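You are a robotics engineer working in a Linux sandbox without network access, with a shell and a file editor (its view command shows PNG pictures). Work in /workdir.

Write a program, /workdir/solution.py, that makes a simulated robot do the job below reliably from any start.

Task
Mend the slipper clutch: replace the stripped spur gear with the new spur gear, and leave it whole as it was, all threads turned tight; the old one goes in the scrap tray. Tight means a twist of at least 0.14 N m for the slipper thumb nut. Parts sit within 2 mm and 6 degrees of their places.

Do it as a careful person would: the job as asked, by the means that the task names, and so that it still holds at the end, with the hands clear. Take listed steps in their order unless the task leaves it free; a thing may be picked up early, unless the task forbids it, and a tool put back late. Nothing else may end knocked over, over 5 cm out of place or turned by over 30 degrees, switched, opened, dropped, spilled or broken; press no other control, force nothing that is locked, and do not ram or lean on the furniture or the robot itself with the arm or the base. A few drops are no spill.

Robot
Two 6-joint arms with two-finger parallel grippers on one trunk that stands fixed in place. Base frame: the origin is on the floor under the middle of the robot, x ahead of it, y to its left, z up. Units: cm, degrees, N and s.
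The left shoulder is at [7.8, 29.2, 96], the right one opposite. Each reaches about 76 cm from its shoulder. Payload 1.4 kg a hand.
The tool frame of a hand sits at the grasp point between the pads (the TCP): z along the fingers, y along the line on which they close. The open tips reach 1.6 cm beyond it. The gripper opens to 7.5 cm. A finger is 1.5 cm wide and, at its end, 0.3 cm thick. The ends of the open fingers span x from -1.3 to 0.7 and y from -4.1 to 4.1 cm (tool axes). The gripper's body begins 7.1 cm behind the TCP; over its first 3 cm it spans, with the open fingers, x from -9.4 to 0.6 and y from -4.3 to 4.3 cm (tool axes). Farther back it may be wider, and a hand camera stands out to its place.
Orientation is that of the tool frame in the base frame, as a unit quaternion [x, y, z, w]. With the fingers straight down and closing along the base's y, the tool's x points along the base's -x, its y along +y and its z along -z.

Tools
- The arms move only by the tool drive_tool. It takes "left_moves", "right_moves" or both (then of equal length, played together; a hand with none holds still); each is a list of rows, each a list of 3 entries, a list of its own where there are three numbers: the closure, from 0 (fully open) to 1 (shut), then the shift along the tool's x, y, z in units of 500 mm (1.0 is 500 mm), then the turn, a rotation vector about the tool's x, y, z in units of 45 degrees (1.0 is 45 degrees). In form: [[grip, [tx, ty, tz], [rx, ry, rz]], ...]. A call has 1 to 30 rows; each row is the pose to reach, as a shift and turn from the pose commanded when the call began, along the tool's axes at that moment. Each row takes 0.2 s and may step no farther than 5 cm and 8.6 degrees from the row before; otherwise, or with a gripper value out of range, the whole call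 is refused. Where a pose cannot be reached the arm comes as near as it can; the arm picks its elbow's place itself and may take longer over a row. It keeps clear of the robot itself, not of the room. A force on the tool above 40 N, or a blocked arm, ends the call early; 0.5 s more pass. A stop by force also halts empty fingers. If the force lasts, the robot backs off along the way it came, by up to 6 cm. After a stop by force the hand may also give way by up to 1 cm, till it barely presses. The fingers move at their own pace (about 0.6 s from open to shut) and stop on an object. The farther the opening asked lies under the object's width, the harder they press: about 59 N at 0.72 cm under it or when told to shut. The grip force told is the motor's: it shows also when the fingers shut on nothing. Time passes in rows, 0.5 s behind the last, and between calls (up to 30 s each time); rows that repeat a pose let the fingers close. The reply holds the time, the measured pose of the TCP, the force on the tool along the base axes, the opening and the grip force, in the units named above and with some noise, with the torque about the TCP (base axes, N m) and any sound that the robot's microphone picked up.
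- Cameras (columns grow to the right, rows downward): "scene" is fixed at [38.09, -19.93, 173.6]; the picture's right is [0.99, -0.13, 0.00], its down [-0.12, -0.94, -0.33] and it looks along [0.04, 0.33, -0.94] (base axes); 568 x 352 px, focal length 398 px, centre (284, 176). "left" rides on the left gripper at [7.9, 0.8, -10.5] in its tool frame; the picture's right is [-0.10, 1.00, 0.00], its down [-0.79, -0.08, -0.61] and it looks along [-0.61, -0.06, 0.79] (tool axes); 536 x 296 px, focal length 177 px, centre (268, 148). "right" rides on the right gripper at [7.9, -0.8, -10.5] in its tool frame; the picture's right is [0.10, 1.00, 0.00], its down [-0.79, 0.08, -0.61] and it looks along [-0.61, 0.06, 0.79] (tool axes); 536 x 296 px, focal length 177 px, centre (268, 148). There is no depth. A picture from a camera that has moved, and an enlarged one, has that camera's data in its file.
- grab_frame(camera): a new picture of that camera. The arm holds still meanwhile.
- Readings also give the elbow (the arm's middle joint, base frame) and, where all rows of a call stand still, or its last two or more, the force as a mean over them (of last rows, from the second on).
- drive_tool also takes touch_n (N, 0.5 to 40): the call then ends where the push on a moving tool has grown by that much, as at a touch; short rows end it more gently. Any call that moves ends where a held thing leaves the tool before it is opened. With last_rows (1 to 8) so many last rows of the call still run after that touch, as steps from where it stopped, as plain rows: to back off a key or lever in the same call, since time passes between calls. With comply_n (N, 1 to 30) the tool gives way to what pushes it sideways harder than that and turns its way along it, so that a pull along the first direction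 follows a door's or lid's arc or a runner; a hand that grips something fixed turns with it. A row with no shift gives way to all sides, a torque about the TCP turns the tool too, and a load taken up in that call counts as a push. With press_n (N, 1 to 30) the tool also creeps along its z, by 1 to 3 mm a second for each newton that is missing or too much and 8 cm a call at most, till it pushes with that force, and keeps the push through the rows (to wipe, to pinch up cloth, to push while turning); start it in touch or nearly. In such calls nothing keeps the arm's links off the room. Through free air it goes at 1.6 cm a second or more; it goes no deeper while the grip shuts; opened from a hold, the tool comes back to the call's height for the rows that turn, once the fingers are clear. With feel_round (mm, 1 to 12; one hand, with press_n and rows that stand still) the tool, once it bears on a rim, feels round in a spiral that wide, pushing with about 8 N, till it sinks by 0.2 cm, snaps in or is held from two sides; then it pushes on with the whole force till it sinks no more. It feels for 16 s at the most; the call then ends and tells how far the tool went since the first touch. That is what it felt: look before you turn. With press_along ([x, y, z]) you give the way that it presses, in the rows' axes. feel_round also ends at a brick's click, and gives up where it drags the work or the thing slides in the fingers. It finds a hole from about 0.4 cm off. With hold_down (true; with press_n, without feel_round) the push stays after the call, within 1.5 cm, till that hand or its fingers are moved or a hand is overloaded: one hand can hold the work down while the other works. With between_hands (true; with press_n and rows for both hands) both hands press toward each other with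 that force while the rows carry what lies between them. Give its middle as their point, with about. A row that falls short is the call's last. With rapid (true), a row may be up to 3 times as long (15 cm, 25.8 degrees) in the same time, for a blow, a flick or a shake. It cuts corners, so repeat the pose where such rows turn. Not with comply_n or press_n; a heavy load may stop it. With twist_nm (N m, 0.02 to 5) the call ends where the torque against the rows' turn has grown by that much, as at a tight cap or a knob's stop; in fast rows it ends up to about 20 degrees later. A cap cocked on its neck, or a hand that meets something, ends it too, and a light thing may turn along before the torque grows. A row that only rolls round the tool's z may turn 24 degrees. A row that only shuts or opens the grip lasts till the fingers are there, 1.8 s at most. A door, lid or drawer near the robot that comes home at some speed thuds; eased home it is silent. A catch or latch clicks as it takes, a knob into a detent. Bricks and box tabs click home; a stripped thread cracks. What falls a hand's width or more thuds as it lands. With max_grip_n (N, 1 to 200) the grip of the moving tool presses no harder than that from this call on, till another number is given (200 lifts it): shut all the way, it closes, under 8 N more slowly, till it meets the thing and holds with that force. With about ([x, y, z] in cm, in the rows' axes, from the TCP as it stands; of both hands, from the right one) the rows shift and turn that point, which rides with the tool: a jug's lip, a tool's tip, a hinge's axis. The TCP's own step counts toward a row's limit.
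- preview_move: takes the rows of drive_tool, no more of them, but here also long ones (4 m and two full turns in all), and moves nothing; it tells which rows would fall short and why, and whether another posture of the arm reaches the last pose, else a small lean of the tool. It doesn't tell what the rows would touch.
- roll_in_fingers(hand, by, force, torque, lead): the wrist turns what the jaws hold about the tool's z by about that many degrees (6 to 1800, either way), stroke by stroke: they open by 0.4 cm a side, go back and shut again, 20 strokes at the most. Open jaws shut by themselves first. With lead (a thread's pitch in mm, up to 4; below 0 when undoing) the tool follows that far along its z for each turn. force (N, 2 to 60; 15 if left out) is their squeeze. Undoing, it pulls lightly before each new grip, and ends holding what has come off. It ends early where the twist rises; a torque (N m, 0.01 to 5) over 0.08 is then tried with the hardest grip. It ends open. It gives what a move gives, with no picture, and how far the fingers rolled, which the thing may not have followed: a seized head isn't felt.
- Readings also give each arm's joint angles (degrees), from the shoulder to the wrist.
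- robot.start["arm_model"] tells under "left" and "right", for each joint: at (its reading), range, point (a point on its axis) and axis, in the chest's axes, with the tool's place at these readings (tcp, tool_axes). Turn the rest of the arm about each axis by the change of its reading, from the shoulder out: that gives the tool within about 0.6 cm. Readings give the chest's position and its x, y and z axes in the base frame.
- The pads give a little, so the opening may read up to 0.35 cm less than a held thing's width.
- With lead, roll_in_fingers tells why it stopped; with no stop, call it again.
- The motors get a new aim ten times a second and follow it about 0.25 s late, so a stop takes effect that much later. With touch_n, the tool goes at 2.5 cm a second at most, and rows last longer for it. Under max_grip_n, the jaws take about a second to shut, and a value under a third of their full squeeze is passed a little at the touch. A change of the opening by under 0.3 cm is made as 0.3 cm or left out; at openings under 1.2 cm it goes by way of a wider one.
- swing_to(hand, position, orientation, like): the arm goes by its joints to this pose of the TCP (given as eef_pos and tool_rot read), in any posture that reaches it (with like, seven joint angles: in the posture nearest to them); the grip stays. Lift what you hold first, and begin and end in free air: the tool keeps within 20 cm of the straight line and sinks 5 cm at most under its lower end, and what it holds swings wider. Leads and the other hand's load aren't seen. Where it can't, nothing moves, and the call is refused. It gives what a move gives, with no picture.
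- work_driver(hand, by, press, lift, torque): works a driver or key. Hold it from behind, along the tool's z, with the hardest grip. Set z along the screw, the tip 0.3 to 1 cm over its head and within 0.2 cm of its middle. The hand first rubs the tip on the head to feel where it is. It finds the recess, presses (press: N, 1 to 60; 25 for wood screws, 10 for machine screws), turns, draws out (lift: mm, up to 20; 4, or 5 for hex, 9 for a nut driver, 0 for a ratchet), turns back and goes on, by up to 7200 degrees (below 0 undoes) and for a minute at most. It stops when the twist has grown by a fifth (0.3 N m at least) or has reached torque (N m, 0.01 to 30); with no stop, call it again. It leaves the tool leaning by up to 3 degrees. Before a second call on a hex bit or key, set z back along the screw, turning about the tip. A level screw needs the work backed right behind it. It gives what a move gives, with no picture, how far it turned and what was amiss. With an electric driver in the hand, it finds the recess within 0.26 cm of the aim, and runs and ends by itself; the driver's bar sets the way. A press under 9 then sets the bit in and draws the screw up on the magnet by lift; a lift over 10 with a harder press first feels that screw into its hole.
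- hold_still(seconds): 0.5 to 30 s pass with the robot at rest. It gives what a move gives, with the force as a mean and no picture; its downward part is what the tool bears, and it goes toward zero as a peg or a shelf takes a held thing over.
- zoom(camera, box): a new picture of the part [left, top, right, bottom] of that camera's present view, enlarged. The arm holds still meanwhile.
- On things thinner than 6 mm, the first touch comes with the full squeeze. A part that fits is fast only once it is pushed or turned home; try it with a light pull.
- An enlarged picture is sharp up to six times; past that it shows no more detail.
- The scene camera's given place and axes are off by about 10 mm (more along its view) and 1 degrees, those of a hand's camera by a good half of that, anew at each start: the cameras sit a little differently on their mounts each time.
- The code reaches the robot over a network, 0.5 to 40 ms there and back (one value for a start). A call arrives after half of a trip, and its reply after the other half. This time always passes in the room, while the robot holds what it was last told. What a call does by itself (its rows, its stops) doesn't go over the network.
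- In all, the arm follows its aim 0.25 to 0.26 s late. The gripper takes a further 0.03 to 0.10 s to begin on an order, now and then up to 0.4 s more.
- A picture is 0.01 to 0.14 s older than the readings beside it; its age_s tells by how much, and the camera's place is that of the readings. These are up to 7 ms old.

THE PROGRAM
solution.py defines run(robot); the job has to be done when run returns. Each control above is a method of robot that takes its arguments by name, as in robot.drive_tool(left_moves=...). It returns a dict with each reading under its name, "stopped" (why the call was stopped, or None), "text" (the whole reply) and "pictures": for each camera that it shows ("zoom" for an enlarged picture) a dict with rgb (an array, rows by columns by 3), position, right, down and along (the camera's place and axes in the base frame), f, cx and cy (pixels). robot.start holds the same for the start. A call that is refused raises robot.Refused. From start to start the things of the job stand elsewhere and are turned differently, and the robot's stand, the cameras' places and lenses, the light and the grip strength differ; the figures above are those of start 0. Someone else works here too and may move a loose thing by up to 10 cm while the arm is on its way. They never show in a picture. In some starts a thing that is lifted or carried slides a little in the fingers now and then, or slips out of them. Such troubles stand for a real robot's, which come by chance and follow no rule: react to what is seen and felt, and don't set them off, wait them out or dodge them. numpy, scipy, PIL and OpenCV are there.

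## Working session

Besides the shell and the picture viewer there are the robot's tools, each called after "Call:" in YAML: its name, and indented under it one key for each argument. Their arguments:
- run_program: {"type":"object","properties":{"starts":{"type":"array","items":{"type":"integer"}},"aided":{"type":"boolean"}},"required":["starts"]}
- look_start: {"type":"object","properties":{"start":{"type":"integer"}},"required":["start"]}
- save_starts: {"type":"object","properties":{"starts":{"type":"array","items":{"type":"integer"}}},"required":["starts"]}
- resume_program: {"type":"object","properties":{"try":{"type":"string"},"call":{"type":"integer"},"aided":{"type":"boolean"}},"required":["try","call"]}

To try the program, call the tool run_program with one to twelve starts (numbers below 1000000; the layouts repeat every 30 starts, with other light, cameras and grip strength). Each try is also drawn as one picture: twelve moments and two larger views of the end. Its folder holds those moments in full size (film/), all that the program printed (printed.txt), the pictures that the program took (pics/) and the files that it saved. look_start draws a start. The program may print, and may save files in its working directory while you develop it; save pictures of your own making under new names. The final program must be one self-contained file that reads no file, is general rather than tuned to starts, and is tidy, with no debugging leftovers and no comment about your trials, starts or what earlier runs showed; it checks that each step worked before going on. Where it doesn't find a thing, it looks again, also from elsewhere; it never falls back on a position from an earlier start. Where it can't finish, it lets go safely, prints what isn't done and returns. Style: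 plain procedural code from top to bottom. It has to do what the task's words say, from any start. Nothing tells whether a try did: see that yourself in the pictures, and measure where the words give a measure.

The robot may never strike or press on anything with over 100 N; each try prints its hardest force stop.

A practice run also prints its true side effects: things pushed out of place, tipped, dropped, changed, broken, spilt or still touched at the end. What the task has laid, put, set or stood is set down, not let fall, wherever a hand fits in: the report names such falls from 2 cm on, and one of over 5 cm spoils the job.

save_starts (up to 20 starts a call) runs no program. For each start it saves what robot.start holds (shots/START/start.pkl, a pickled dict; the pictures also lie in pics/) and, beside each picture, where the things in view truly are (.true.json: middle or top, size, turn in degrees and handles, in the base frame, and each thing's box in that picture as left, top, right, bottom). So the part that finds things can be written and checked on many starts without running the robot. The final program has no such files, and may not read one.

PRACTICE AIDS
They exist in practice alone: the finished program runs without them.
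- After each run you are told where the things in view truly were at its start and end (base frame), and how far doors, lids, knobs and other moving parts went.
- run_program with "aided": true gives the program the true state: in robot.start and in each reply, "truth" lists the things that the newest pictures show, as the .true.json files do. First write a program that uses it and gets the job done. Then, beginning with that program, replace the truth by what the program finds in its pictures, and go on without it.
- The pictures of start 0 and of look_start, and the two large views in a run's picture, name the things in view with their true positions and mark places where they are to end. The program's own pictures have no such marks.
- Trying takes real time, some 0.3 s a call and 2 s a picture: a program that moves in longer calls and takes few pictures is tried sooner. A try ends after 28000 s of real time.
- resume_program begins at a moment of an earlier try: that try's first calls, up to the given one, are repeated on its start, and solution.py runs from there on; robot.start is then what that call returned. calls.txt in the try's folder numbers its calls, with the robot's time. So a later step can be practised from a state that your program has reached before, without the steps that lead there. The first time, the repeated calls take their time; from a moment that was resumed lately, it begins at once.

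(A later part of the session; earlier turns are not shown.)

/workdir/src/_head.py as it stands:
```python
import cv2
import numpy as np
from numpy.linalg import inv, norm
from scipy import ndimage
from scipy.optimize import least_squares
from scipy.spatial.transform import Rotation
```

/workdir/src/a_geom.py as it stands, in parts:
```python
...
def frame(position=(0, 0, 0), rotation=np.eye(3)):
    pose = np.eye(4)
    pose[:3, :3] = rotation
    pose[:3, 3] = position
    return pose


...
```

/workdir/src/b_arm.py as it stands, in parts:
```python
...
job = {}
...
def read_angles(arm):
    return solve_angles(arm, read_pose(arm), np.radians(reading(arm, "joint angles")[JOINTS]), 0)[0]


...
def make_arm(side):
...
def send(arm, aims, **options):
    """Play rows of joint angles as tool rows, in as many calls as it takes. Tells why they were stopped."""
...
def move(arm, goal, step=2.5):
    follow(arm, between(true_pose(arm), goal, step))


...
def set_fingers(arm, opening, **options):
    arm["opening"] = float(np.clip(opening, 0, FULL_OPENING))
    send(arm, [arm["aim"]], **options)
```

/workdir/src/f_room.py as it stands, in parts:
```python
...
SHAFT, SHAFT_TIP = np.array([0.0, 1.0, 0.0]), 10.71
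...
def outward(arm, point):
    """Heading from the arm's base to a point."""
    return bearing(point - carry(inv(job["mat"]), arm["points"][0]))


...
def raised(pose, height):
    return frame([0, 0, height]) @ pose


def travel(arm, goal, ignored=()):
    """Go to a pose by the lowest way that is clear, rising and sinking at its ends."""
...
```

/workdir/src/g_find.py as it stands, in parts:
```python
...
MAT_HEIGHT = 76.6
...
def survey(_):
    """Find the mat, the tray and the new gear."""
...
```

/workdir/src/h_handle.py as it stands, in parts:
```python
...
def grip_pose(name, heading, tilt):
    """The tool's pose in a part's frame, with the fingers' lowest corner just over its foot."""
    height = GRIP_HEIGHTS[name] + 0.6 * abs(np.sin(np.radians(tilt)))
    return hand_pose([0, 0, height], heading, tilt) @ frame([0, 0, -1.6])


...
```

```bash
cd /workdir && cat src/h_handle.py src/i_clutch.py src/j_run.py
```

```text
# ---------------------------------------------------------------- handling the parts

OPENINGS = {"nut": 3.6, "spring": 2.8, "plate": 3.1, "old gear": 6.6, "new gear": 6.7}
GRIP_HEIGHTS = {"nut": 0.18, "spring": 0.22, "plate": 0.52, "old gear": 0.12, "new gear": 0.14}
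CARRYING_GRIP = 20


def grip_pose(name, heading, tilt):
    """The tool's pose in a part's frame, with the fingers' lowest corner just over its foot."""
    height = GRIP_HEIGHTS[name] + 0.6 * abs(np.sin(np.radians(tilt)))
    return hand_pose([0, 0, height], heading, tilt) @ frame([0, 0, -1.6])


def strain(arm, pose):
    """How far a tool pose is from the arm's easiest one, in degrees."""
    easiest = hand_pose(pose[:3, 3], outward(arm, pose[:3, 3]), 15)
    step = np.degrees(gap(pose, easiest)[3:])
    return norm(step * [1, 1, 0.5])


def in_sight(arm, tool, point):
    eye = carry(tool, arm["eye"][:3, 3])
    return min(block_distance(np.linspace(point, eye, 25)[2:], block).min() for block in FIXTURES[:3] + CLUTCH) > 0.4


def grips(arm, name, pose, tilts):
    """Tool poses that grip a part at this pose, the easiest first."""
    ranked = [(strain(arm, tool) + 2 * abs(tilt - tilts[0]), tool) for tilt in tilts for heading in range(0, 360, 10)
              for tool in [pose @ grip_pose(name, heading, tilt)] if strain(arm, tool) < 65]
    return [tool for _, tool in sorted(ranked, key=lambda each: each[0])]


def placings(arm, hold, place, leans=(0,)):
    """Tool poses that bring a held part upright, or nearly, to this place, the easiest first."""
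    ranked = []
    for lean in leans:
        lift = [0, 0, SOLIDS[hold[0]][0][0] * abs(np.sin(np.radians(lean)))]
        for spin in range(0, 360, 10):
            tool = frame(rotation=yaw_matrix(spin)) @ inv(hold[1])
            tool = frame(place + lift, turn(tool[:3, 1] * -np.radians(lean))) @ tool
            ranked.append((strain(arm, tool) + 4 * abs(lean), strain(arm, tool), tool))
    return [tool for _, awkward, tool in sorted(ranked, key=lambda each: each[0]) if awkward < 55]


def held_part(arm):
    return true_pose(arm) @ arm["holds"][1]


def between_pads(pose):
    """Shut fingers centre a round part and set its axis along their pads."""
    axis = unit(pose[:3, 2] * [1, 0, 1])
    return frame(pose[:3, 3] * [1, 0, 1], turn(np.cross(pose[:3, 2], axis)) @ pose[:3, :3])


def close_on(arm, name, pose, others=()):
    """Shut the fingers on a resting part, check its width and note how it sits in the hand."""
    set_fingers(arm, 0, max_grip_n=CARRYING_GRIP)
    say("closed", name, finger_gap(arm), truth(name))  #D
    if abs(finger_gap(arm) - WIDTHS[name]) > 0.3:
        raise RuntimeError("the fingers missed the %s" % name)
    locate(arm)
    view = part_view(arm, name, middle_of(name, pose))
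    pose = view["tool"] @ between_pads(inv(view["tool"]) @ pose)
    if lean_of(pose) < 5:
        fit, share = fit_resting(view, name, pose[:3, 3], 25, others)
        say("grip fit", fit[:3, 3] - pose[:3, 3], share)  #D
        if share > 0.36 and norm(fit[:3, 3] - pose[:3, 3]) < 0.45:
            pose = fit
    arm["holds"] = (name, between_pads(inv(view["tool"]) @ pose))


def check_hold(arm):
    """See how the part sits in the fingers now, since it may have slid."""
    name, hold = arm["holds"]
    view = part_view(arm, name, middle_of(name, held_part(arm)))
    was = view["tool"] @ hold
    doubt = [0.2, 0.2, 0.2, 0.06, 0.06, 0.3 if name in SPINS else 1e-4]
    fits = [refine_part(view, name, pose, doubt, prior=was)
            for pose in search_part(view, name, [was] + spun(name, was)[1:], 40, level=False)[:3]]
    pose, share = max(fits, key=lambda fit: fit[1], default=(was, 0))
    slid = np.cross(middle_of(name, pose) - middle_of(name, was), unit(was[:3, 3] - view["pose"][:3, 3]))
    tipped = np.degrees(norm(np.cross(pose[:3, 2], was[:3, 2])))
    say("hold", name, hold[:3, 3], "slid", round(norm(slid), 3), "tipped", round(tipped, 1), round(share, 2), was[:3, 3], truth(name))  #D
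    if share > 0.36 and (norm(slid) > 0.07 or tipped > 6):
        arm["holds"] = (name, between_pads(inv(view["tool"]) @ pose))


def let_go(arm, opening, rise):
    """Open the fingers and rise straight up."""
    arm["holds"] = None
    set_fingers(arm, opening)
    move(arm, raised(true_pose(arm), rise), 1.0)


def look_again(arm, name):
    """Fit a loose part where it was last seen; tells how far it has moved, or forgets its place."""
    was = job["lying"].pop(name)
    locate(arm)
    view = part_view(arm, name, middle_of(name, was))
    pose = fit_loose(view, name, [was] + resting_guesses(view, name, project(view, middle_of(name, was))), 50)
    if pose is None:
        raise RuntimeError("the %s is not where it was" % name)
    job["lying"][name] = pose
    return norm(pose[:3, 3] - was[:3, 3]) + 3 * norm(pose[:3, 2] - was[:3, 2])


def pick_up(name):
    """Grip a loose part with whichever hand reaches it, the left if it can, and lift it."""
    for _ in range(4):
        if name not in job["lying"]:
            search(name)
        pose = job["lying"][name]
        for side in ("left", "right"):
            arm = job[side]
            tools = [tool for tool in grips(arm, name, pose, (15, 25, 5, -5)) if in_sight(arm, tool, pose[:3, 3])]
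            tool = first_usable(arm, tools, [WIDTHS[name], OPENINGS[name]], [name])
            if tool is not None:
                break
        else:
            raise RuntimeError("no hand can get at the %s" % name)
        arm = take_turn(side)
        set_fingers(arm, OPENINGS[name])
        travel(arm, raised(tool, 3))
        if look_again(arm, name) < 0.6:
            shift = job["lying"][name][:3, 3] - pose[:3, 3]
            approach(arm, frame(shift) @ tool, 1.8, 0.2)
            close_on(arm, name, job["lying"].pop(name))
            move(arm, raised(true_pose(arm), 3), 0.8)
            check_hold(arm)
            return arm
    raise RuntimeError("the %s does not stay in one place" % name)


def set_down(arm, tool, opening):
    """Lower the held part until it rests, let go of it and see that it lies there."""
    name, hold = arm["holds"]
    goal = tool @ hold
    travel(arm, raised(tool, 2.2))
    locate(arm)
    check_hold(arm)
    tool = goal @ inv(arm["holds"][1])
    for depth in (0.15, 0.4):
        move(arm, raised(tool, -depth), 0.4)
        if held_part(arm)[2, 3] < goal[2, 3] + 0.12:
            break
    job["lying"][name] = held_part(arm)
    say("down", name, held_part(arm)[:3, 3], goal[:3, 3], truth(name))  #D
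    let_go(arm, opening, 3)


def park(arm):
    """Stand the held part on a free place of the mat that the left hand can take it from."""
    name, left = arm["holds"][0], job["left"]
    places = block_points(np.arange(-19, 15, 1.5), np.arange(-10.5, 11, 1.5), [0])
    radius = SOLIDS[name][0][0]
    room = np.minimum(obstacle_distance(places) - radius, np.min(MAT_HALF - np.abs(places[:, :2]), 1) - radius + 1.5)
    span = norm((carry(job["mat"], places) - left["points"][0])[:, :2], axis=1)
    cost = 3 * np.maximum(4 - room, 0) + 0.5 * np.abs(span - 40) + 0.2 * norm(places - SHAFT, axis=1)
    for place in places[np.argsort(cost + 99 * (room < 1.2))[:40]]:
        easy = frame(place) @ grip_pose(name, outward(left, place), 15)
        if in_sight(left, easy, place) and reaches(left, [easy]) and clearance(left, [easy], OPENINGS[name]) > 0.8:
            tools = placings(arm, arm["holds"], place)[:5]
            tool = first_usable(arm, tools, [WIDTHS[name], OPENINGS[name]], held=arm["holds"], rooms=[0.8])
            if tool is not None:
                set_down(arm, tool, OPENINGS[name])
                job["lying"][name] = frame(job["lying"][name][:3, 3] * [1, 1, 0])
                look_again(arm, name)
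                return
    raise RuntimeError("no free place for the %s" % name)


def tray_placing(arm, hold):
    middle = job["tray"][:3, 3] + [0, 0, TRAY_FLOOR]
    nearer = middle - yaw_matrix(outward(arm, middle))[:, 0] * 1.0
    for leans in ((0,), (5, 10), (15, 20)):
        tools = [tool for place in (middle, nearer) for tool in placings(arm, hold, place, leans)]
        tool = first_usable(arm, tools, [WIDTHS[hold[0]], 6.2], held=hold, rooms=(0.7, 0.35), rise=3.5)
        if tool is not None:
            return tool
    return None


def in_tray(pose):
    return np.all(np.abs(carry(inv(job["tray"]), pose[:3, 3])[:2]) < TRAY_HALF - 2.2)


def put_in_tray(arm):
    """Lay the held gear in the tray, or on the mat for the other hand if this one does not reach."""
    name = arm["holds"][0]
    for _ in range(3):
        tool, was = tray_placing(arm, arm["holds"]), job["tray"]
        if tool is None:
            park(arm)
            return
        travel(arm, raised(tool, 6))
        locate(arm)
        if not find_tray(wide_view(arm)):
            search("tray")
        if norm(job["tray"][:3, 3] - was[:3, 3]) < 0.6:
            set_down(arm, tool, 6.2)
            job["lying"][name] = frame([*job["lying"][name][:2, 3], job["tray"][2, 3] + TRAY_FLOOR])
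            look_again(arm, name)
            return
    raise RuntimeError("the tray does not stay in one place")

# ---------------------------------------------------------------- work on the shaft
# job["stack"] lists the parts on the shaft from below, job["shaft"] is the foot of its axis.

TIGHT_TWIST, SEATING_TWIST, TIGHTENING_GRIP = 0.26, 0.2, 40


def seat(name):
    return frame(job["shaft"] + [0, 0, LOOSE_NUT_SEAT if name == "nut" and job["nut loose"] else SEATS[name]])


def stacked(without=None):
    return [("shaft", frame(job["shaft"]))] + [(name, seat(name)) for name in job["stack"] if name != without]


def shaft_view(arm, height):
    locate(arm)
    distance = norm(job["shaft"] + [0, 0, height] - carry(true_pose(arm), arm["eye"][:3, 3]))
    return close_view(arm, job["shaft"] + [0, 0, height], np.clip(distance / 4.2, 2, 6))


def fit_on_shaft(arm, view, name, reach=40):
    """Where a part of the stack, or the shaft, stands in a view, or None if it is not there."""
    others = [thing for thing in stacked() if thing[0] != name] + ([(arm["holds"][0], held_part(arm))] if arm["holds"] else [])
    place = job["shaft"] if name == "shaft" else seat(name)[:3, 3]
    pose, share = fit_resting(view, name, place, reach, others)
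    say("on shaft", name, pose[:3, 3], round(share, 2), truth(name))  #D
    return pose[:3, 3] * [1, 1, 0] if share > 0.33 else None


def find_shaft(arm, view):
    """Measure where the shaft stands, by the widest part on it that shows well."""
    for name in ["plate"] * ("plate" in job["stack"]) + ["shaft"] + job["stack"][:1]:
        place = fit_on_shaft(arm, view, name)
        if place is not None and norm(place - job["shaft"]) < 1.5:
            job["shaft"] = place
            return
    raise RuntimeError("the shaft is not where it was")


def is_seated(arm, name):
    """Look whether a part sits on the shaft at its proper height."""
    view = shaft_view(arm, 8.8)
    find_shaft(arm, view)
    place = fit_on_shaft(arm, view, name, 25)
    return place is not None and norm(place - job["shaft"]) < 0.2


def over_shaft(tool):
    """A tool pose at the shaft, raised until the fingertips are well over its end."""
    return raised(tool, SHAFT_TIP + 1.8 - carry(tool, [0, 0, 1.6])[2])


def shaft_grip(arm, name, tilts):
    tools = grips(arm, name, seat(name), tilts)
    tool = first_usable(arm, tools, [WIDTHS[name], OPENINGS[name]], ["clutch"], rise=SHAFT_TIP + 1.8 - SEATS[name])
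    if tool is None:
        raise RuntimeError("the left hand cannot get at the %s" % name)
    return inv(seat(name)) @ tool


def take_off(name, tilts=(15, 22, 30)):
    """Lift the topmost part off the shaft."""
    arm = take_turn("left")
    grip = shaft_grip(arm, name, tilts)
    set_fingers(arm, OPENINGS[name])
    travel(arm, over_shaft(seat(name) @ grip))
    if not is_seated(arm, name):
        job["stack"].remove(name)
        raise RuntimeError("the %s is not on the shaft" % name)
    approach(arm, seat(name) @ grip, 1.5, 0.2)
    close_on(arm, name, seat(name), stacked(name))
    move(arm, raised(true_pose(arm), SHAFT_TIP + 1.2 - held_part(arm)[2, 3]), 0.6)
    job["stack"].remove(name)
    check_hold(arm)
    return arm


def thread_on(arm, grip):
    """Bring the held part's bore over the shaft's end and lower it until the shaft is in."""
    name = arm["holds"][0]
    depth = SHAFT_TIP - seat(name)[2, 3]

    def tool_at(height, aside=(0, 0, 0)):
        return frame(job["shaft"] + aside + [0, 0, SHAFT_TIP + height]) @ grip @ inv(arm["holds"][1])

    def is_in():
        locate(arm)
        say("plunge", held_part(arm)[:3, 3] - job["shaft"] - [0, 0, SHAFT_TIP], reading(arm, "wrist_force"), truth(name))  #D
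        return held_part(arm)[2, 3] < SHAFT_TIP - min(0.35, 0.55 * depth)

    for _ in range(4):
        travel(arm, tool_at(2.6))
        view = shaft_view(arm, 9.5)
        check_hold(arm)
        find_shaft(arm, view)
        trim = approach(arm, tool_at(0.45), 1.2, 0.12, looking=True)
        move(arm, tool_at(-0.7, trim), 0.25)
        if is_in():
            return trim
        shake(arm, tool_at(-0.5))
        if is_in():
            return trim
        move(arm, raised(true_pose(arm), 1.5), 0.6)
    raise RuntimeError("the %s does not go on the shaft" % name)


def put_on(arm):
    """Slide the held part down the shaft to its seat; the fingers keep hold."""
    name, hold = arm["holds"]
    tools = placings(arm, arm["holds"], seat(name)[:3, 3])
    tool = first_usable(arm, tools, [WIDTHS[name], OPENINGS[name]], ["clutch"], rise=SHAFT_TIP + 2.6 - SEATS[name])
    if tool is None:
        raise RuntimeError("the left hand cannot bring the %s to the shaft" % name)
    upright = frame(rotation=(tool @ hold)[:3, :3])
    trim = thread_on(arm, upright)
    job["stack"].append(name)
    goal = seat(name) @ upright @ inv(arm["holds"][1])
    move(arm, frame(trim - [0, 0, 0.2]) @ goal, 0.4)
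    if held_part(arm)[2, 3] > seat(name)[2, 3] + 0.25:
        shake(arm, raised(goal, -0.2), 1.0)
    say("seated", name, held_part(arm)[:3, 3], truth(name), truth("trans"))  #D


# ---------------------------------------------------------------- turning the nut

def plan_strokes(arm):
    """The headings between which the hand can swing about the shaft, and its tilt."""
    middle = outward(arm, job["shaft"])
    for half, tilt in ((72, 15), (72, 20), (60, 15), (60, 22), (48, 25), (36, 25)):
        tools = [seat("nut") @ grip_pose("nut", middle + swing, tilt) for swing in np.linspace(-half, half, 7)]
        way = tools + [over_shaft(tools[0]), over_shaft(tools[-1])]
        if reaches(arm, way) and clearance(arm, way, OPENINGS["nut"], ["clutch"]) > 0.8 and body_allows(arm, tools):
            return middle - half, middle + half, tilt
    raise RuntimeError("the left hand cannot swing about the nut")


def heading_of(arm):
    return wrap(bearing(true_pose(arm)[:, 1]) - 90, 360)


def swing(arm, centre, end, tilt, step=7.5, **options):
    """Swing the hand about the nut's axis to this heading, shifting to this centre on the way."""
    start, begin = true_pose(arm), heading_of(arm)
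    offset = start[:3, 3] - (frame(centre) @ grip_pose("nut", begin, tilt))[:3, 3]
    shares = np.cumsum([0.5] + [1] * int(abs(end - begin) / step) + [0.5])
    stopped = follow(arm, [frame(centre + offset * (1 - share)) @ grip_pose("nut", begin + share * (end - begin), tilt)
                           for share in shares / shares[-1]], **options)
    return heading_of(arm) - begin, stopped


def nut_centre(arm, tilt):
    """The point of the nut's axis about which the hand now stands."""
    return true_pose(arm)[:3, 3] - grip_pose("nut", heading_of(arm), tilt)[:3, 3]


def swing_back(arm, height, end, tilt, trim):
    """Swing the open fingers back for the next stroke; the trim learns by how much they miss."""
    centre = job["shaft"] + [0, 0, height]
    set_fingers(arm, OPENINGS["nut"])
    swing(arm, centre + trim, end, tilt)
    miss = centre - nut_centre(arm, tilt)
    trim[:] = np.clip(trim + 0.6 * miss, -0.6, 0.6)
    say("back", miss, truth("nut"), truth("trans"))  #D


def grip_nut(arm, force):
    set_fingers(arm, 0, max_grip_n=force)
    if abs(finger_gap(arm) - WIDTHS["nut"]) > 0.3:
        raise RuntimeError("the fingers missed the nut")


def stroke(arm, end, tilt, press, **options):
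    """Turn the gripped nut to this heading, following its thread."""
    height = nut_centre(arm, tilt)[2] + (end - heading_of(arm)) / 3600 - press
    return swing(arm, job["shaft"] + [0, 0, height], end, tilt, **options)


def come_to_nut(arm, heading, tilt):
    grip = grip_pose("nut", heading, tilt)
    set_fingers(arm, OPENINGS["nut"])
    travel(arm, over_shaft(seat("nut") @ grip))
    find_shaft(arm, shaft_view(arm, 8.8))
    approach(arm, raised(seat("nut") @ grip, -0.1), 1.5, 0.25)


def undo_nut():
    """Turn the nut anticlockwise, stroke by stroke, until it sits loose on the shaft's end."""
    arm = take_turn("left")
    first, last, tilt = plan_strokes(arm)
    come_to_nut(arm, first, tilt)
    trim, needed = np.zeros(3), 3600 * (LOOSE_NUT_SEAT - SEATS["nut"]) + 220
    while job["undone"] < needed:
        grip_nut(arm, TIGHTENING_GRIP if job["undone"] < 90 else CARRYING_GRIP + 4)
        job["undone"] += stroke(arm, last, tilt, 0.05)[0]
        height = min(SEATS["nut"] + job["undone"] / 3600, LOOSE_NUT_SEAT) - 0.15
        swing_back(arm, height, first if job["undone"] < needed else (first + last) / 2, tilt, trim)
    move(arm, over_shaft(true_pose(arm)), 1.0)
    job["nut loose"] = True
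    if not is_seated(arm, "nut"):
        job.update({"nut loose": False, "undone": needed - 720})
        raise RuntimeError("the nut has not come up to the shaft's end")


def screw_down(arm):
    """Turn the nut clockwise until it bears on the spring, then tighten it to a measured twist."""
    first, last, tilt = plan_strokes(arm)
    if not arm["holds"]:
        come_to_nut(arm, last, tilt)
    arm["holds"] = None
    trim, turned = np.zeros(3), 0
    while turned < 3600:
        grip_nut(arm, CARRYING_GRIP + 4 if turned < 1500 else TIGHTENING_GRIP)
        angle, stopped = stroke(arm, first, tilt, 0.2 if turned < 700 else 0.05, twist_nm=SEATING_TWIST)
        turned -= angle
        say("stroke", round(turned), bool(stopped), reading(arm, "wrist_force"), truth("nut"))  #D
        swing_back(arm, max(LOOSE_NUT_SEAT - turned / 3600, SEATS["nut"]) - 0.15, last, tilt, trim)
        if stopped:
            grip_nut(arm, TIGHTENING_GRIP)
            angle, stopped = stroke(arm, last - 45, tilt, 0.05, step=1.6, twist_nm=TIGHT_TWIST)
            turned -= angle
            say("tighten", round(angle), bool(stopped), proof(arm, tilt) if stopped else 0, truth("nut"), truth("trans"))  #D
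            if stopped:
                break
            swing_back(arm, SEATS["nut"], last, tilt, trim)
    set_fingers(arm, OPENINGS["nut"])
    move(arm, over_shaft(true_pose(arm)), 1.0)
    job["nut loose"] = False
    if not (stopped and is_seated(arm, "nut")):
        raise RuntimeError("the nut is not tight on its seat")

# ---------------------------------------------------------------- the job

def holder(name):
    return next((job[side] for side in ("left", "right") if job[side]["holds"] and job[side]["holds"][0] == name), None)


def look_for_dropped():
    """A part that slipped out of the fingers may have landed on the shaft or anywhere around it."""
    name, arm = job["dropped"], take_turn("left")
    if name not in job["stack"]:
        job["stack"].append(name)
    travel(arm, over_shaft(seat(name) @ shaft_grip(arm, name, (15, 22, 30))))
    if not is_seated(arm, name):
        job["stack"].remove(name)
    job["dropped"] = None


def remove(name):
    """Take a part off the shaft and stand it on the mat."""
    if name == "nut" and not job["nut loose"]:
        undo_nut()
    if name in job["stack"] and not holder(name):
        take_off(name)
    if holder(name):
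        park(holder(name))
    elif name not in job["lying"]:
        search(name)


def scrap(name):
    """Take the stripped gear off the shaft and lay it in the tray."""
    for _ in range(3):
        if name in job["stack"] and not holder(name):
            left = job["left"]
            tilts = [tilt for tilt in (15, 22, 30)
                     if any(reaches(left, [tool]) for tool in placings(left, (name, inv(grip_pose(name, 0, tilt))), job["tray"][:3, 3] + [0, 0, 3.5])[:8])]
            take_off(name, (tilts + [30])[:1] + [22, 15])
        put_in_tray(holder(name) or pick_up(name))
        if in_tray(job["lying"][name]):
            return
    raise RuntimeError("the %s is not in the tray" % name)


def fit(name):
    """Put a part on the shaft; the nut is screwed tight."""
    arm = job["left"]
    if name not in job["stack"]:
        if (holder(name) or pick_up(name)) is not arm:
            park(job["right"])
            pick_up(name)
        put_on(arm)
    if name == "nut":
        screw_down(arm)
        return
    arm["holds"] = None
    set_fingers(arm, OPENINGS[name])
    move(arm, over_shaft(true_pose(arm)), 0.8)
    if not is_seated(arm, name):
        job["stack"].remove(name)
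        raise RuntimeError("the %s is not on its seat" % name)


STEPS = [(survey, None, "find the transmission and the new gear"),
         (remove, "nut", "take off the thumb nut"), (remove, "spring", "take off the spring"),
         (remove, "plate", "take off the outer plate"), (scrap, "old gear", "put the stripped gear in the scrap tray"),
         (fit, "new gear", "put on the new gear"), (fit, "plate", "put the outer plate back"),
         (fit, "spring", "put the spring back"), (fit, "nut", "screw the thumb nut tight")]


def back_off():
    """After a setback: open empty fingers and rise clear of the work."""
    arm = job[job["working"]]
    if not arm["holds"] and arm["opening"] == 0:
        set_fingers(arm, max(finger_gap(arm) + 1.5, 3.6))
    tool = true_pose(arm)
    at_shaft = norm((carry(tool, [0, 0, 1.6]) - job["shaft"])[:2]) < 3
    move(arm, raised(tool, max(SHAFT_TIP + 3 - tool[2, 3], 0) if at_shaft else 3 * (tool[2, 3] < 8)), 0.8)
    if arm["holds"] and arm["holds"][0] in job["stack"]:
        job["stack"].remove(arm["holds"][0])


def persist(step, name):
    """Do a step, going at it again after each setback. Tells whether it got done."""
    for attempt in range(5):
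        try:
            if attempt:
                back_off()
            if job["dropped"]:
                look_for_dropped()
            step(name)
            return True
        except (RuntimeError, job["robot"].Refused) as setback:
            print("Setback:", setback)
            say("SETBACK", setback, truth(name or "tray"))  #D
    return False


def clear_hands(_):
    """Stand down whatever is still held, and take the working arm away."""
    arm = job[job["working"]]
    if arm["holds"]:
        park(arm)
    travel(arm, rest_pose(arm))


def run(robot):
    job.update({"robot": robot, "readings": dict(robot.start), "mat": frame([0, 0, MAT_HEIGHT]), "lying": {},
                "shaft": SHAFT, "stack": ["old gear", "plate", "spring", "nut"], "nut loose": False, "undone": 0,
                "working": "left", "dropped": None})
    job.update(left=make_arm("left"), right=make_arm("right"))
    for number, (step, name, words) in enumerate(STEPS):
        say("=====", words)  #D
        if not persist(step, name):
            print("Not done:", "; ".join(words for _, _, words in STEPS[number:]))
            back_off()
            break
    persist(clear_hands, None)
```

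```bash
cd /workdir && cat dev/harness.py dev/lib.py dev/brief.sh build.py; ls runs | tail -12; ls runs/020_* | head -60; nproc
```

```text
# ---- dev harness
import pickle
np.set_printoptions(precision=3,suppress=True,linewidth=220)
LOG=[]
NOTES=open('notes.txt','w')
def say(*a): print(f"[{len(LOG)-1}] t={job['readings'].get('t')}",*a,file=NOTES,flush=True)
class Rec:
    def __init__(s,robot):
        s.r=robot; s.start=robot.start; s.Refused=robot.Refused; LOG.append(('start',{},robot.start))
    def __getattr__(s,n):
        def f(**k):
            r=getattr(s.r,n)(**k)
            LOG.append((n,k,r))
            return r
        return f
_run=run
def run(robot):
    import traceback
    try: _run(Rec(robot))
    except Exception:
        traceback.print_exc(file=NOTES); NOTES.flush(); print('EXC',traceback.format_exc()[-300:])
    pickle.dump(LOG,open('log.pkl','wb'))
    pickle.dump({k:v for k,v in job.items() if k!='robot'},open('job.pkl','wb'))
NAMES={'nut':'thumb nut','spring':'slipper spring','plate':'outer slipper','old gear':'stripped','new gear':'new spur','shaft':'inner slipper','trans':'transmission','tray':'scrap tray'}
def truth(name):
    T=[t for t in job['readings'].get('truth',[]) if 'centre' in t]
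    B=[t for t in T if t['name']=='repair board']
    if B: job['tmat']=frame([*B[0]['centre'][:2],76.6],yaw_matrix(-45))
    for t in T:
        if NAMES[name] in t['name'] and 'tmat' in job: return f"<{name} {np.round(carry(inv(job['tmat']),t['centre']),2).tolist()} y{t['yaw']:.0f} t{t['tilt']:.0f}>"
    return ''
def proof(arm,tilt):
    out=[];h0=heading_of(arm);c=nut_centre(arm,tilt);t0=reading(arm,'torque')[2]
    for d in (1.0,2.0):
        follow(arm,[frame(c)@grip_pose('nut',h0-d,tilt)]*3);out.append((d,round(float(h0-heading_of(arm)),1),float(reading(arm,'torque')[2])))
    return float(t0),out
import glob,pickle,sys,os
_src=''.join(open(f).read() for f in ['/workdir/src/_head.py']+sorted(glob.glob('/workdir/src/[a-z]_*.py')))
exec(compile(_src,'allsrc','exec'))
np.set_printoptions(precision=3,suppress=True,linewidth=220)
def load(run): return pickle.load(open(f'/workdir/runs/{run}/log.pkl','rb'))
def overlay(view,pix,col=(255,0,255),sc=1,im=None):
    if im is None: im=cv2.resize(view['rgb'],None,fx=sc,fy=sc,interpolation=cv2.INTER_CUBIC)
    for u,v in pix: cv2.circle(im,(int(u*sc*16-8),int(v*sc*16-8)),12,col,-1,cv2.LINE_AA,4)
    return im
def tile(ims,cols,out='/workdir/pics/m.png'):
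    h=max(i.shape[0] for i in ims);w=max(i.shape[1] for i in ims)
    M=np.zeros((h*((len(ims)+cols-1)//cols),w*cols,3),np.uint8)
    for k,i in enumerate(ims): M[(k//cols)*h:(k//cols)*h+i.shape[0],(k%cols)*w:(k%cols)*w+i.shape[1]]=i
    cv2.imwrite(out,M[...,::-1])
def say(*a): print(*a)
def loadjob(run): return pickle.load(open(f'/workdir/runs/{run}/job.pkl','rb'))
class Replay:
    Refused=RuntimeError
    def __init__(s,L): s.L=L;s.i=0;s.start=L[0][2];LOG[:]=[L[0]]
    def __getattr__(s,n):
        def f(**k):
            s.i+=1;assert s.L[s.i][0]==n,(s.i,n,s.L[s.i][0]);LOG.append(s.L[s.i]);return s.L[s.i][2]
        return f
LOG=[]
def truths(s):
    import json
    T={}
    for f in glob.glob(f'/workdir/shots/{s%30}/pics/*.true.json')+glob.glob(f'/workdir/shots/{s%30}/*.true.json'):
        j=json.load(open(f));j=j['things'] if isinstance(j,dict) and 'things' in j else j
        for t in j:
            if 'centre' in t: T[t['name']]=t
    return T
def truth(name): return ''
#!/bin/bash
# brief.sh run...: the unusual lines of the notes
for r in "$@"; do echo "--- $r"; grep -E 'SETBACK|STOPPED|Traceback|Error|locate .* None|tighten|preview|mat \[|  File' $r/notes.txt | cut -c1-${W:-200} | awk '/locate/{n++;next}{print}END{print "blind locates:",n+0}'; 
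awk '/ hold /{for(i=1;i<=NF;i++){if($i=="slid")s=$(i+1); if($i=="tipped"){t=$(i+1);sh=$(i+2)}} if(s>0.09||t>5||sh<0.5)print}' $r/notes.txt | cut -c1-200; echo "plunges: $(grep -c plunge $r/notes.txt)"; done
import sys,glob,re
mode=sys.argv[1]
parts=['src/_head.py']+sorted(glob.glob('src/[a-z]_*.py'))
src=''.join(open(f).read()+('\n' if i else '') for i,f in enumerate(parts))
if mode=='final':
    src=''.join(l for l in src.splitlines(True) if not l.rstrip().endswith('#D')).rstrip()+'\n'
else:
    if mode!='dev': src+=open(mode).read()
    src+=open('dev/harness.py').read()
compile(src,'solution.py','exec')
open('solution.py','w').write(src)
print(len(src.splitlines()),'lines')
017_start23
017_start35
017_start40
017_start8
018_start3
019_start3
020_start10
020_start18
020_start22
020_start25
020_start4
020_start8
runs/020_start10:
calls.txt
film
film.png
job.pkl
log.pkl
notes.txt
pics
printed.txt
solution.py

runs/020_start18:
calls.txt
film
film.png
job.pkl
log.pkl
notes.txt
pics
printed.txt
solution.py

runs/020_start22:
calls.txt
film
film.png
job.pkl
log.pkl
notes.txt
pics
printed.txt
solution.py

runs/020_start25:
calls.txt
film
film.png
job.pkl
log.pkl
notes.txt
pics
printed.txt
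solution.py

runs/020_start4:
calls.txt
film
film.png
job.pkl
log.pkl
notes.txt
pics
printed.txt
solution.py

runs/020_start8:
calls.txt
film
film.png
job.pkl
2
```

View /workdir/runs/020_start25/film.png

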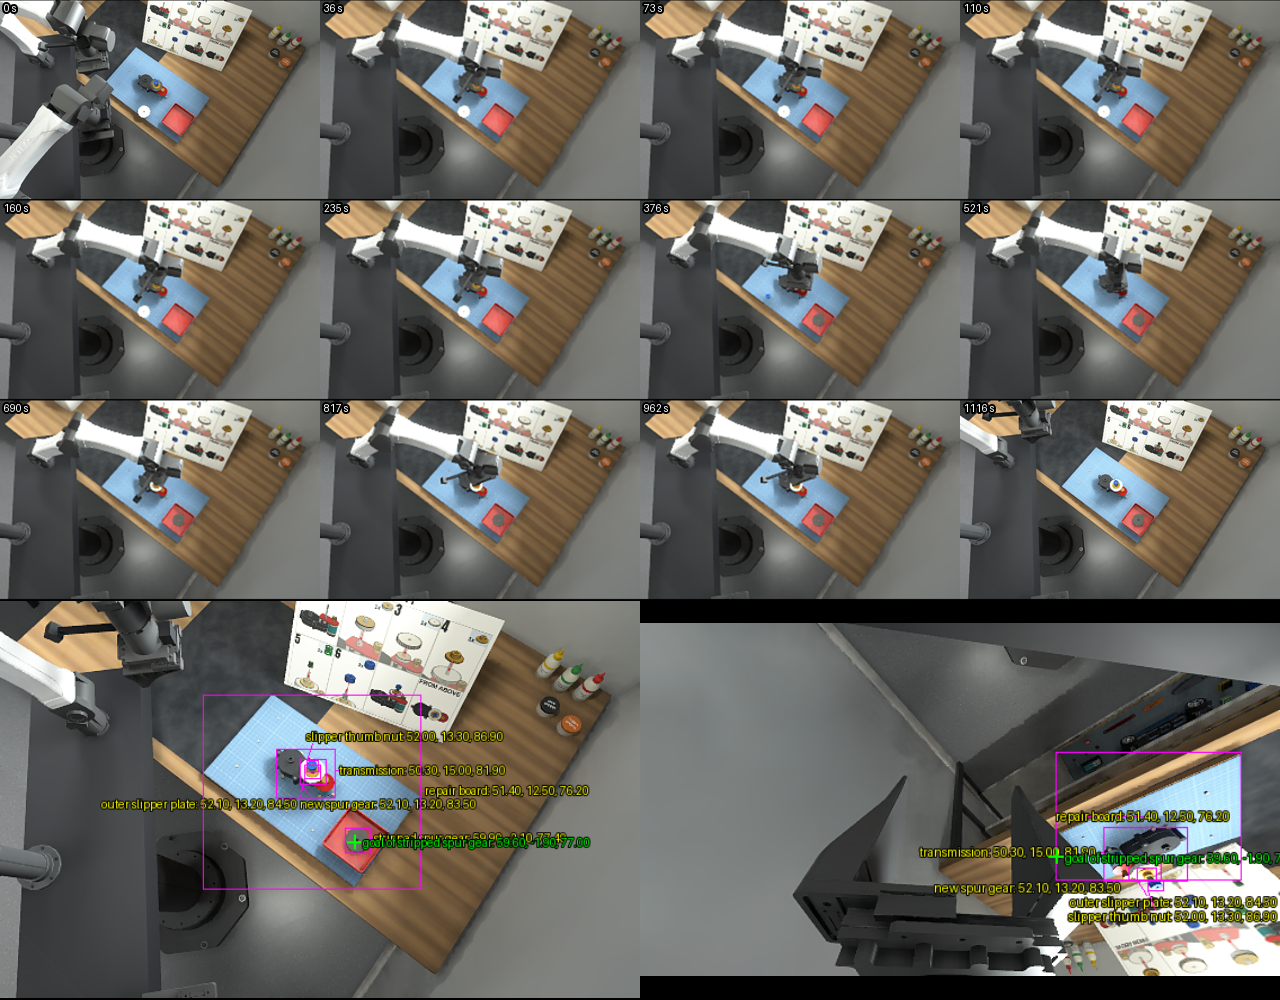

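```bash
cd /workdir && cut -c1-170 runs/020_start25/notes.txt | grep -vE 'locate|back |stroke' | head -120; cat runs/020_start25/printed.txt | head -20
```

```text
[0] t=0.0 ===== find the transmission and the new gear
[6] t=7.3 eye left [-0.164 -0.492  0.606  0.01   0.    -0.   ] 0.9857142857142858
[8] t=7.3 mat [53.833 11.929 76.6  ] -45.365022584357554 0.5026041666666665
[13] t=11.0 tray [16.945 -4.114  2.   ] 0.867933723196881
[14] t=11.0 loose new gear [  1.684 -10.502   0.001] 0.0 0.86 <new gear [1.63, -10.54, 0.4] y14 t0>
[14] t=11.0 ===== take off the thumb nut
[19] t=15.8 on shaft plate [-0.01   0.991  7.3  ] 0.67 <plate [-0.0, 0.99, 7.9] y-45 t0>
[20] t=17.7 approach 0 [ 0.092 -0.12   0.148]
[95] t=240.9 on shaft plate [0.048 1.014 7.3  ] 0.62 <plate [-0.0, 0.99, 7.9] y-44 t0>
[95] t=240.9 on shaft nut [ 0.032  1.003 10.37 ] 0.84 <nut [0.07, 1.06, 10.9] y17 t0>
[100] t=242.7 on shaft plate [0.058 1.024 7.3  ] 0.76 <plate [-0.0, 0.99, 7.9] y-44 t0>
[100] t=242.7 on shaft nut [ 0.038  1.003 10.37 ] 0.79 <nut [0.07, 1.06, 10.9] y17 t0>
[101] t=244.4 approach 0 [0.116 0.163 0.361]
[103] t=247.2 approach 1 [ 0.038  0.009 -0.118]
[104] t=249.2 closed nut 1.96 <nut [0.07, 1.06, 10.9] y17 t0>
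[106] t=249.2 grip fit [-0.02  -0.009 -0.   ] 0.8804347826086957
[108] t=250.8 hold nut [0.092 0.    2.03 ] slid 0.009 tipped 0.6 0.91 [-0.147  1.186 11.671] <nut [-0.0, 0.99, 12.2] y17 t0>
[112] t=254.5 hold nut [0.092 0.    2.03 ] slid 0.008 tipped 0.4 0.9 [-8.583 -9.254  2.114] <nut [-8.56, -9.26, 2.7] y7 t1>
[113] t=256.8 down nut [-8.771 -9.224  0.006] [-8.5 -9.   0. ] <nut [-8.77, -9.19, 0.6] y7 t0>
[117] t=259.6 loose nut [-8.773 -9.264  0.   ] 0.0 0.85 <nut [-8.77, -9.19, 0.5] y7 t0>
[117] t=259.6 ===== take off the spring
[122] t=264.3 on shaft plate [0.048 1.026 7.3  ] 0.71 <plate [-0.0, 0.99, 7.9] y-44 t0>
[122] t=264.3 on shaft spring [0.007 1.009 8.45 ] 0.76 <spring [-0.0, 0.99, 9.1] y-44 t0>
[123] t=266.7 approach 0 [0.073 0.128 0.095]
[124] t=268.6 closed spring 1.06 <spring [-0.0, 0.99, 9.2] y-46 t0>
[126] t=268.6 grip fit [-0.022 -0.011  0.   ] 0.5283018867924528
[128] t=271.2 hold spring [-0.057  0.     1.762] slid 0.016 tipped 0.8 0.71 [-0.029  1.304 12.214] <spring [0.07, 1.06, 12.8] y-46 t0>
[132] t=275.4 hold spring [-0.057  0.     1.762] slid 0.011 tipped 0.7 0.68 [-19.113   4.15    2.065] <spring [-19.16, 4.17, 2.8] y-38 t1>
[133] t=277.8 down spring [-19.285   4.331  -0.033] [-19.    4.5   0. ] <spring [-19.23, 4.24, 0.7] y-38 t1>
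[137] t=280.7 loose spring [-19.288   4.13   -0.   ] 0.0 0.8 <spring [-19.23, 4.24, 0.6] y-38 t0>
[137] t=280.7 ===== take off the outer plate
[142] t=286.6 on shaft plate [0.057 1.035 7.3  ] 0.63 <plate [0.07, 1.06, 7.9] y-44 t0>
[142] t=286.6 on shaft plate [0.058 1.036 7.3  ] 0.63 <plate [0.07, 1.06, 7.9] y-44 t0>
[143] t=289.2 approach 0 [ 0.022  0.148 -0.032]
[144] t=290.9 closed plate 1.66 <plate [-0.0, 0.99, 7.9] y-45 t1>
[146] t=290.9 grip fit [ 0.016  0.025 -0.   ] 0.6516129032258065
[148] t=293.6 hold plate [0.007 0.    2.151] slid 0.015 tipped 0.7 0.72 [-0.041  1.001 11.544] <plate [-0.07, 0.92, 12.0] y-45 t0>
[152] t=298.0 hold plate [0.007 0.    2.151] slid 0.012 tipped 1.2 0.71 [-11.51    8.649   1.988] <plate [-11.6, 8.63, 2.6] y-35 t0>
[153] t=300.2 down plate [-11.793   8.985  -0.004] [-11.5   9.    0. ] <plate [-11.81, 8.84, 0.6] y-35 t0>
[157] t=302.9 loose plate [-11.67    8.881   0.   ] 0.0 0.69 <plate [-11.74, 8.91, 0.6] y-35 t0>
[157] t=302.9 ===== put the stripped gear in the scrap tray
[162] t=307.7 on shaft shaft [-0.027  0.992 -0.   ] 0.75 
[162] t=307.7 on shaft old gear [-0.015  0.977  6.5  ] 0.56 <old gear [-0.0, 0.99, 6.9] y-44 t0>
[163] t=310.6 approach 0 [0.034 0.103 0.04 ]
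[164] t=312.3 closed old gear 5.2 <old gear [-0.0, 0.99, 6.9] y-44 t0>
[166] t=312.3 grip fit [-0.025 -0.009  0.   ] 0.6205128205128205
[168] t=315.4 hold old gear [-0.176  0.     1.652] slid 0.013 tipped 0.4 0.61 [-0.29   0.986 11.532] <old gear [-0.14, 0.85, 11.8] y-45 t0>
[172] t=320.6 tray [16.32  -4.404  1.   ] 0.9037048781776862
[176] t=322.0 tray [16.302 -4.409  0.   ] 0.8606809242871191
[179] t=323.6 hold old gear [-0.176  0.     1.652] slid 0.009 tipped 0.4 0.57 [16.156 -4.507  3.147] <old gear [16.19, -4.45, 3.5] y-66 t5>
[181] t=327.4 down old gear [16.314 -4.603  0.78 ] [16.32  -4.404  0.626] <old gear [16.33, -4.31, 1.2] y-65 t5>
[185] t=330.3 loose old gear [16.295 -4.345  0.4  ] 0.0 0.69 <old gear [16.33, -4.31, 0.8] y-65 t0>
[185] t=330.3 ===== put on the new gear
[190] t=334.9 loose new gear [  1.676 -10.523   0.103] 0.1 0.98 <new gear [1.63, -10.54, 0.4] y14 t0>
[191] t=337.4 approach 0 [ 0.1    0.092 -0.045]
[192] t=339.1 closed new gear 5.2 <new gear [1.63, -10.54, 0.4] y14 t0>
[194] t=339.1 grip fit [-0.148  0.007 -0.001] 0.875
[196] t=341.0 hold new gear [0.033 0.    1.889] slid 0.004 tipped 0.8 0.91 [  1.273 -10.478   2.771] <new gear [1.41, -10.61, 2.9] y13 t0>
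[201] t=344.6 hold new gear [0.033 0.    1.889] slid 0.008 tipped 0.9 0.95 [-0.     0.725 13.098] <new gear [0.14, 0.85, 13.4] y38 t1>
[201] t=344.6 on shaft shaft [0.007 0.985 0.   ] 0.69 <shaft [-0.0, 0.99, 6.1] y-44 t0>
[203] t=346.6 approach 0 [0.245 0.026 0.069]
[206] t=349.4 approach 1 [ 0.261 -0.025  0.354]
[209] t=352.2 approach 2 [-0.052 -0.074 -0.137]
[211] t=354.2 plunge [0.201 0.034 0.07 ] [ 3.8 -1.   1.2] <new gear [0.35, 1.06, 11.1] y38 t1>
[213] t=359.0 plunge [ 0.213  0.012 -0.088] [0.7 0.2 1.4] <new gear [0.28, 0.99, 11.0] y38 t16>
[218] t=361.5 hold new gear [0.033 0.    1.889] slid 0.034 tipped 0.6 0.29 [-0.034  0.801 12.81 ] <new gear [-0.0, 0.85, 13.2] y38 t17>
[218] t=361.5 on shaft shaft [0.006 0.979 0.   ] 0.73 <shaft [-0.0, 0.99, 6.1] y-44 t0>
[220] t=363.3 approach 0 [ 0.107 -0.026  0.206]
[223] t=366.0 approach 1 [ 0.144 -0.048  0.017]
[226] t=369.0 approach 2 [ 0.072 -0.023  0.07 ]
[228] t=370.8 plunge [ 0.04  -0.047 -0.276] [ 5.5 -1.6  0.9] <new gear [0.14, 0.99, 10.8] y39 t17>
[230] t=375.6 plunge [ 0.001 -0.01  -0.513] [ 2.6 -1.1  0.7] <new gear [0.07, 1.06, 10.5] y38 t16>
[232] t=383.3 seated new gear [-0.045  0.962  6.644] <new gear [-0.0, 0.99, 7.0] y37 t6> <trans [-2.4, 0.99, 5.3] y-45 t0>
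[236] t=386.6 on shaft shaft [-0.021  0.981 -0.   ] 0.5 
[236] t=386.6 on shaft new gear [-0.029  0.969  6.501] 0.73 <new gear [-0.0, 0.99, 6.9] y37 t0>
[236] t=386.6 ===== put the outer plate back
[241] t=393.0 loose plate [-11.728   8.878  -0.   ] 0.0 0.68 <plate [-11.74, 8.91, 0.6] y-35 t0>
[242] t=395.3 approach 0 [0.112 0.12  0.04 ]
[243] t=397.1 closed plate 1.66 <plate [-11.81, 8.84, 0.6] y-35 t0>
[245] t=397.1 grip fit [0.022 0.017 0.   ] 0.7514450867052023
[247] t=398.9 hold plate [-0.088 -0.     2.238] slid 0.01 tipped 0.7 0.73 [-11.898   8.864   2.866] <plate [-11.95, 8.84, 3.4] y-36 t0>
[252] t=402.4 hold plate [-0.088 -0.     2.238] slid 0.004 tipped 0.3 0.71 [-0.134  1.118 12.995] <plate [-0.21, 1.06, 13.6] y-45 t0>
[252] t=402.4 on shaft shaft [ 0.053  1.012 -0.   ] 0.69 
[254] t=404.3 approach 0 [ 0.115  0.093 -0.061]
[257] t=407.2 approach 1 [-0.077  0.041 -0.031]
[259] t=409.4 plunge [ 0.04  -0.014 -0.598] [ 9.9 -4.2  1.5] <plate [-0.0, 0.99, 10.6] y-46 t0>
[260] t=412.1 seated plate [0.054 0.961 7.195] <plate [-0.0, 0.99, 7.9] y-46 t0> <trans [-2.4, 0.99, 5.3] y-45 t0>
[264] t=415.3 on shaft plate [0.012 0.974 7.3  ] 0.59 <plate [-0.0, 0.99, 7.9] y-46 t0>
[264] t=415.3 on shaft plate [0.011 0.974 7.3  ] 0.6 <plate [-0.0, 0.99, 7.9] y-46 t0>
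[264] t=415.3 ===== put the spring back
[269] t=420.6 loose spring [-19.216   4.191  -0.   ] 0.0 0.78 <spring [-19.23, 4.24, 0.6] y-38 t0>
[270] t=423.3 approach 0 [0.221 0.141 0.085]
[272] t=426.4 approach 1 [-0.036  0.063 -0.043]
[273] t=428.3 closed spring 1.04 <spring [-19.23, 4.1, 0.7] y-32 t0>
[275] t=428.3 grip fit [ 0.013 -0.009  0.   ] 0.676056338028169
[277] t=430.3 hold spring [-0.065 -0.     1.761] slid 0.003 tipped 0.5 0.71 [-19.292   4.134   3.028] <spring [-19.37, 4.1, 3.7] y-32 t1>
[282] t=433.8 hold spring [-0.065 -0.     1.761] slid 0.01 tipped 1.0 0.74 [-0.084  0.955 13.105] <spring [-0.14, 0.99, 13.8] y-48 t0>
[282] t=433.8 on shaft plate [0.003 0.971 7.3  ] 0.6 <plate [-0.0, 0.99, 7.9] y-46 t0>
[284] t=435.9 approach 0 [0.003 0.22  0.022]
[287] t=438.6 approach 1 [-0.004  0.145  0.005]
[290] t=441.4 approach 2 [ 0.202 -0.362  0.099]
[292] t=443.4 plunge [-0.198  0.245 -0.075] [2.3 0.4 5.4] <spring [-0.21, 1.2, 11.4] y-48 t1>
[294] t=448.2 plunge [ 0.245  0.046 -0.068] [0.2 0.1 1.3] <spring [0.14, 0.99, 11.4] y-48 t1>
[299] t=450.7 hold spring [-0.065 -0.     1.761] slid 0.015 tipped 1.0 0.72 [-0.078  0.807 13.057] <spring [-0.07, 0.78, 13.8] y-48 t0>
[299] t=450.7 on shaft plate [0.008 0.973 7.3  ] 0.63 <plate [-0.0, 0.99, 7.9] y-46 t0>
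[301] t=452.9 approach 0 [0.092 0.104 0.008]
[304] t=455.6 approach 1 [ 0.076 -0.046 -0.123]
[306] t=457.8 plunge [ 0.019 -0.028 -0.571] [ 4.4 -1.2  1.3] <spring [-0.07, 0.92, 10.9] y-48 t0>
[307] t=459.8 seated spring [-0.022  1.116  8.381] <spring [-0.0, 0.99, 9.2] y-48 t0> <trans [-2.4, 0.99, 5.3] y-45 t0>
[311] t=463.1 on shaft plate [0.006 0.972 7.3  ] 0.59 <plate [-0.0, 0.99, 7.9] y-46 t0>
[311] t=463.1 on shaft spring [0.024 0.977 8.45 ] 0.7 <spring [-0.0, 0.99, 9.1] y-51 t0>
[311] t=463.1 ===== screw the thumb nut tight
[316] t=468.2 loose nut [-8.802 -9.274 -0.   ] 0.0 0.86 <nut [-8.77, -9.19, 0.5] y7 t0>
[317] t=470.4 approach 0 [0.028 0.081 0.153]
[318] t=472.3 closed nut 1.96 <nut [-8.77, -9.19, 0.6] y7 t0>
[320] t=472.3 grip fit [0.019 0.019 0.   ] 0.9333333333333333
[322] t=474.1 hold nut [-0.016  0.     1.759] slid 0.018 tipped 0.5 0.92 [-8.901 -9.228  2.946] <nut [-8.91, -9.33, 3.4] y7 t0>
[327] t=477.6 hold nut [-0.016  0.     1.759] slid 0.014 tipped 0.5 0.98 [ 0.085  0.761 13.042] <nut [0.07, 0.78, 13.6] y17 t0>
[327] t=477.6 on shaft plate [0.027 0.981 7.3  ] 0.59 <plate [-0.0, 0.99, 7.9] y-46 t0>
[329] t=479.5 approach 0 [ 0.183 -0.031  0.102]
```

```bash
cd /workdir && ls dev && cat > dev/exp_fine.py <<'EOF'

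def run(robot):
    job.update({"robot": robot, "readings": dict(robot.start), "mat": frame([0, 0, MAT_HEIGHT]), "lying": {},
                "shaft": SHAFT, "stack": ["old gear", "plate", "spring", "nut"], "nut loose": False, "undone": 0,
                "working": "left", "dropped": None})
    job.update(left=make_arm("left"), right=make_arm("right"))
    survey(None)
    arm=job["left"]
    tool=frame([0,1,14])@grip_pose("nut",outward(arm,SHAFT),15)
    travel(arm,raised(tool,3))
    R=job["rec"]=[]
    def rec(tag): R.append((tag,job["readings"]["t"],arm["aim"].copy(),read_angles(arm)))
    move(arm,tool,0.6);rec("desc")
    for k in range(6):
        send(arm,[arm["aim"]]);rec("hold")
    set_fingers(arm,0);rec("close")
    set_fingers(arm,3);rec("open")
    base=read_angles(arm)
    size=np.radians([0.8,1.8,1.3,1.3,1.3,1.0])
    for s in np.r_[0:1:0.08,1:-1:-0.08,-1:1:0.08,1:0:-0.08]:
        send(arm,[base+size*s]);rec("ramp")
    for rep in range(3):
        move(arm,raised(tool,2),1.0);rec("up")
        for k in range(3):
            send(arm,[arm["aim"]]);rec("hold")
        move(arm,tool,0.6);rec("desc")
        for k in range(3):
            send(arm,[arm["aim"]]);rec("hold")
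        set_fingers(arm,0);rec("close")
        set_fingers(arm,3);rec("open")
EOF
python3 build.py dev/exp_fine.py
```

```text
base.py
brief.sh
e1.py
e2.py
e3.py
e4.py
e5.py
e6.py
g.pkl
grid.py
harness.py
kin.py
kin_part.py
lib.py
showlog.py
t5.py
t_err.py
t_f.py
t_fing.py
t_fr.py
t_grid.py
t_stair.py
t_tip.py
views.py
x1.py
x2.py
x3.py
x4.py
x5.py
x6.py
xsetup.py
1741 lines
```

Call:
run_program:
  starts: [0,13]

```text
start 0: the program ran to its end; ended at 109 s after 130 calls; force stops 0; side effects: none; picture: runs/021_start0/film.png
truly, at the start (base frame, cm): new spur gear middle [44.3, -4.8, 77.0], turned -91.0 degrees; outer slipper plate middle [45.0, 13.2, 84.5], turned -45.0 degrees; slipper thumb nut middle [45.0, 13.2, 86.9], turned -45.0 degrees; stripped spur gear middle [45.0, 13.2, 83.5], turned -45.0 degrees; scrap tray top [57.1, 4.0, 77.0], turned -45.0 degrees; transmission middle [43.3, 14.9, 81.9], turned -45.0 degrees; repair board middle [44.3, 12.5, 76.2], turned -45.0 degrees; scrap tray middle [57.1, 4.0, 77.8], turned -45.0 degrees; slipper leaflet middle [65.8, 34.5, 88.3], turned -56.0 degrees
truly, at the end (base frame, cm): new spur gear middle [44.3, -4.8, 77.0], turned -91.0 degrees; outer slipper plate middle [45.0, 13.2, 84.5], turned -45.0 degrees; slipper thumb nut middle [45.0, 13.2, 86.9], turned -45.0 degrees; stripped spur gear middle [45.0, 13.2, 83.5], turned -45.0 degrees; scrap tray top [57.1, 4.0, 77.0], turned -45.0 degrees; transmission middle [43.3, 14.9, 81.9], turned -45.0 degrees; repair board middle [44.3, 12.5, 76.2], turned -45.0 degrees; scrap tray middle [57.1, 4.0, 77.8], turned -45.0 degrees; slipper leaflet middle [65.8, 34.5, 88.3], turned -56.0 degrees

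start 13: the program ran to its end; ended at 109 s after 130 calls; force stops 0; side effects: none; picture: runs/021_start13/film.png
truly, at the start (base frame, cm): new spur gear middle [35.2, -2.4, 77.0], turned -140.0 degrees; outer slipper plate middle [38.0, 13.2, 84.5], turned -45.0 degrees; slipper thumb nut middle [38.0, 13.2, 86.9], turned -45.0 degrees; stripped spur gear middle [38.0, 13.2, 83.5], turned -45.0 degrees; scrap tray top [50.0, 4.0, 77.0], turned -45.0 degrees; transmission middle [36.3, 14.9, 81.9], turned -45.0 degrees; repair board middle [37.3, 12.5, 76.2], turned -45.0 degrees; slipper leaflet middle [55.7, 40.3, 88.3], turned -49.0 degrees; scrap tray middle [50.0, 4.0, 77.8], turned -45.0 degrees
truly, at the end (base frame, cm): new spur gear middle [35.2, -2.4, 77.0], turned -140.0 degrees; outer slipper plate middle [38.0, 13.2, 84.5], turned -45.0 degrees; slipper thumb nut middle [38.0, 13.2, 86.9], turned -45.0 degrees; stripped spur gear middle [38.0, 13.2, 83.5], turned -45.0 degrees; scrap tray top [50.0, 4.0, 77.0], turned -45.0 degrees; transmission middle [36.3, 14.9, 81.9], turned -45.0 degrees; repair board middle [37.3, 12.5, 76.2], turned -45.0 degrees; scrap tray middle [50.0, 4.0, 77.8], turned -45.0 degrees; slipper leaflet middle [55.7, 40.3, 88.3], turned -49.0 degrees
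```

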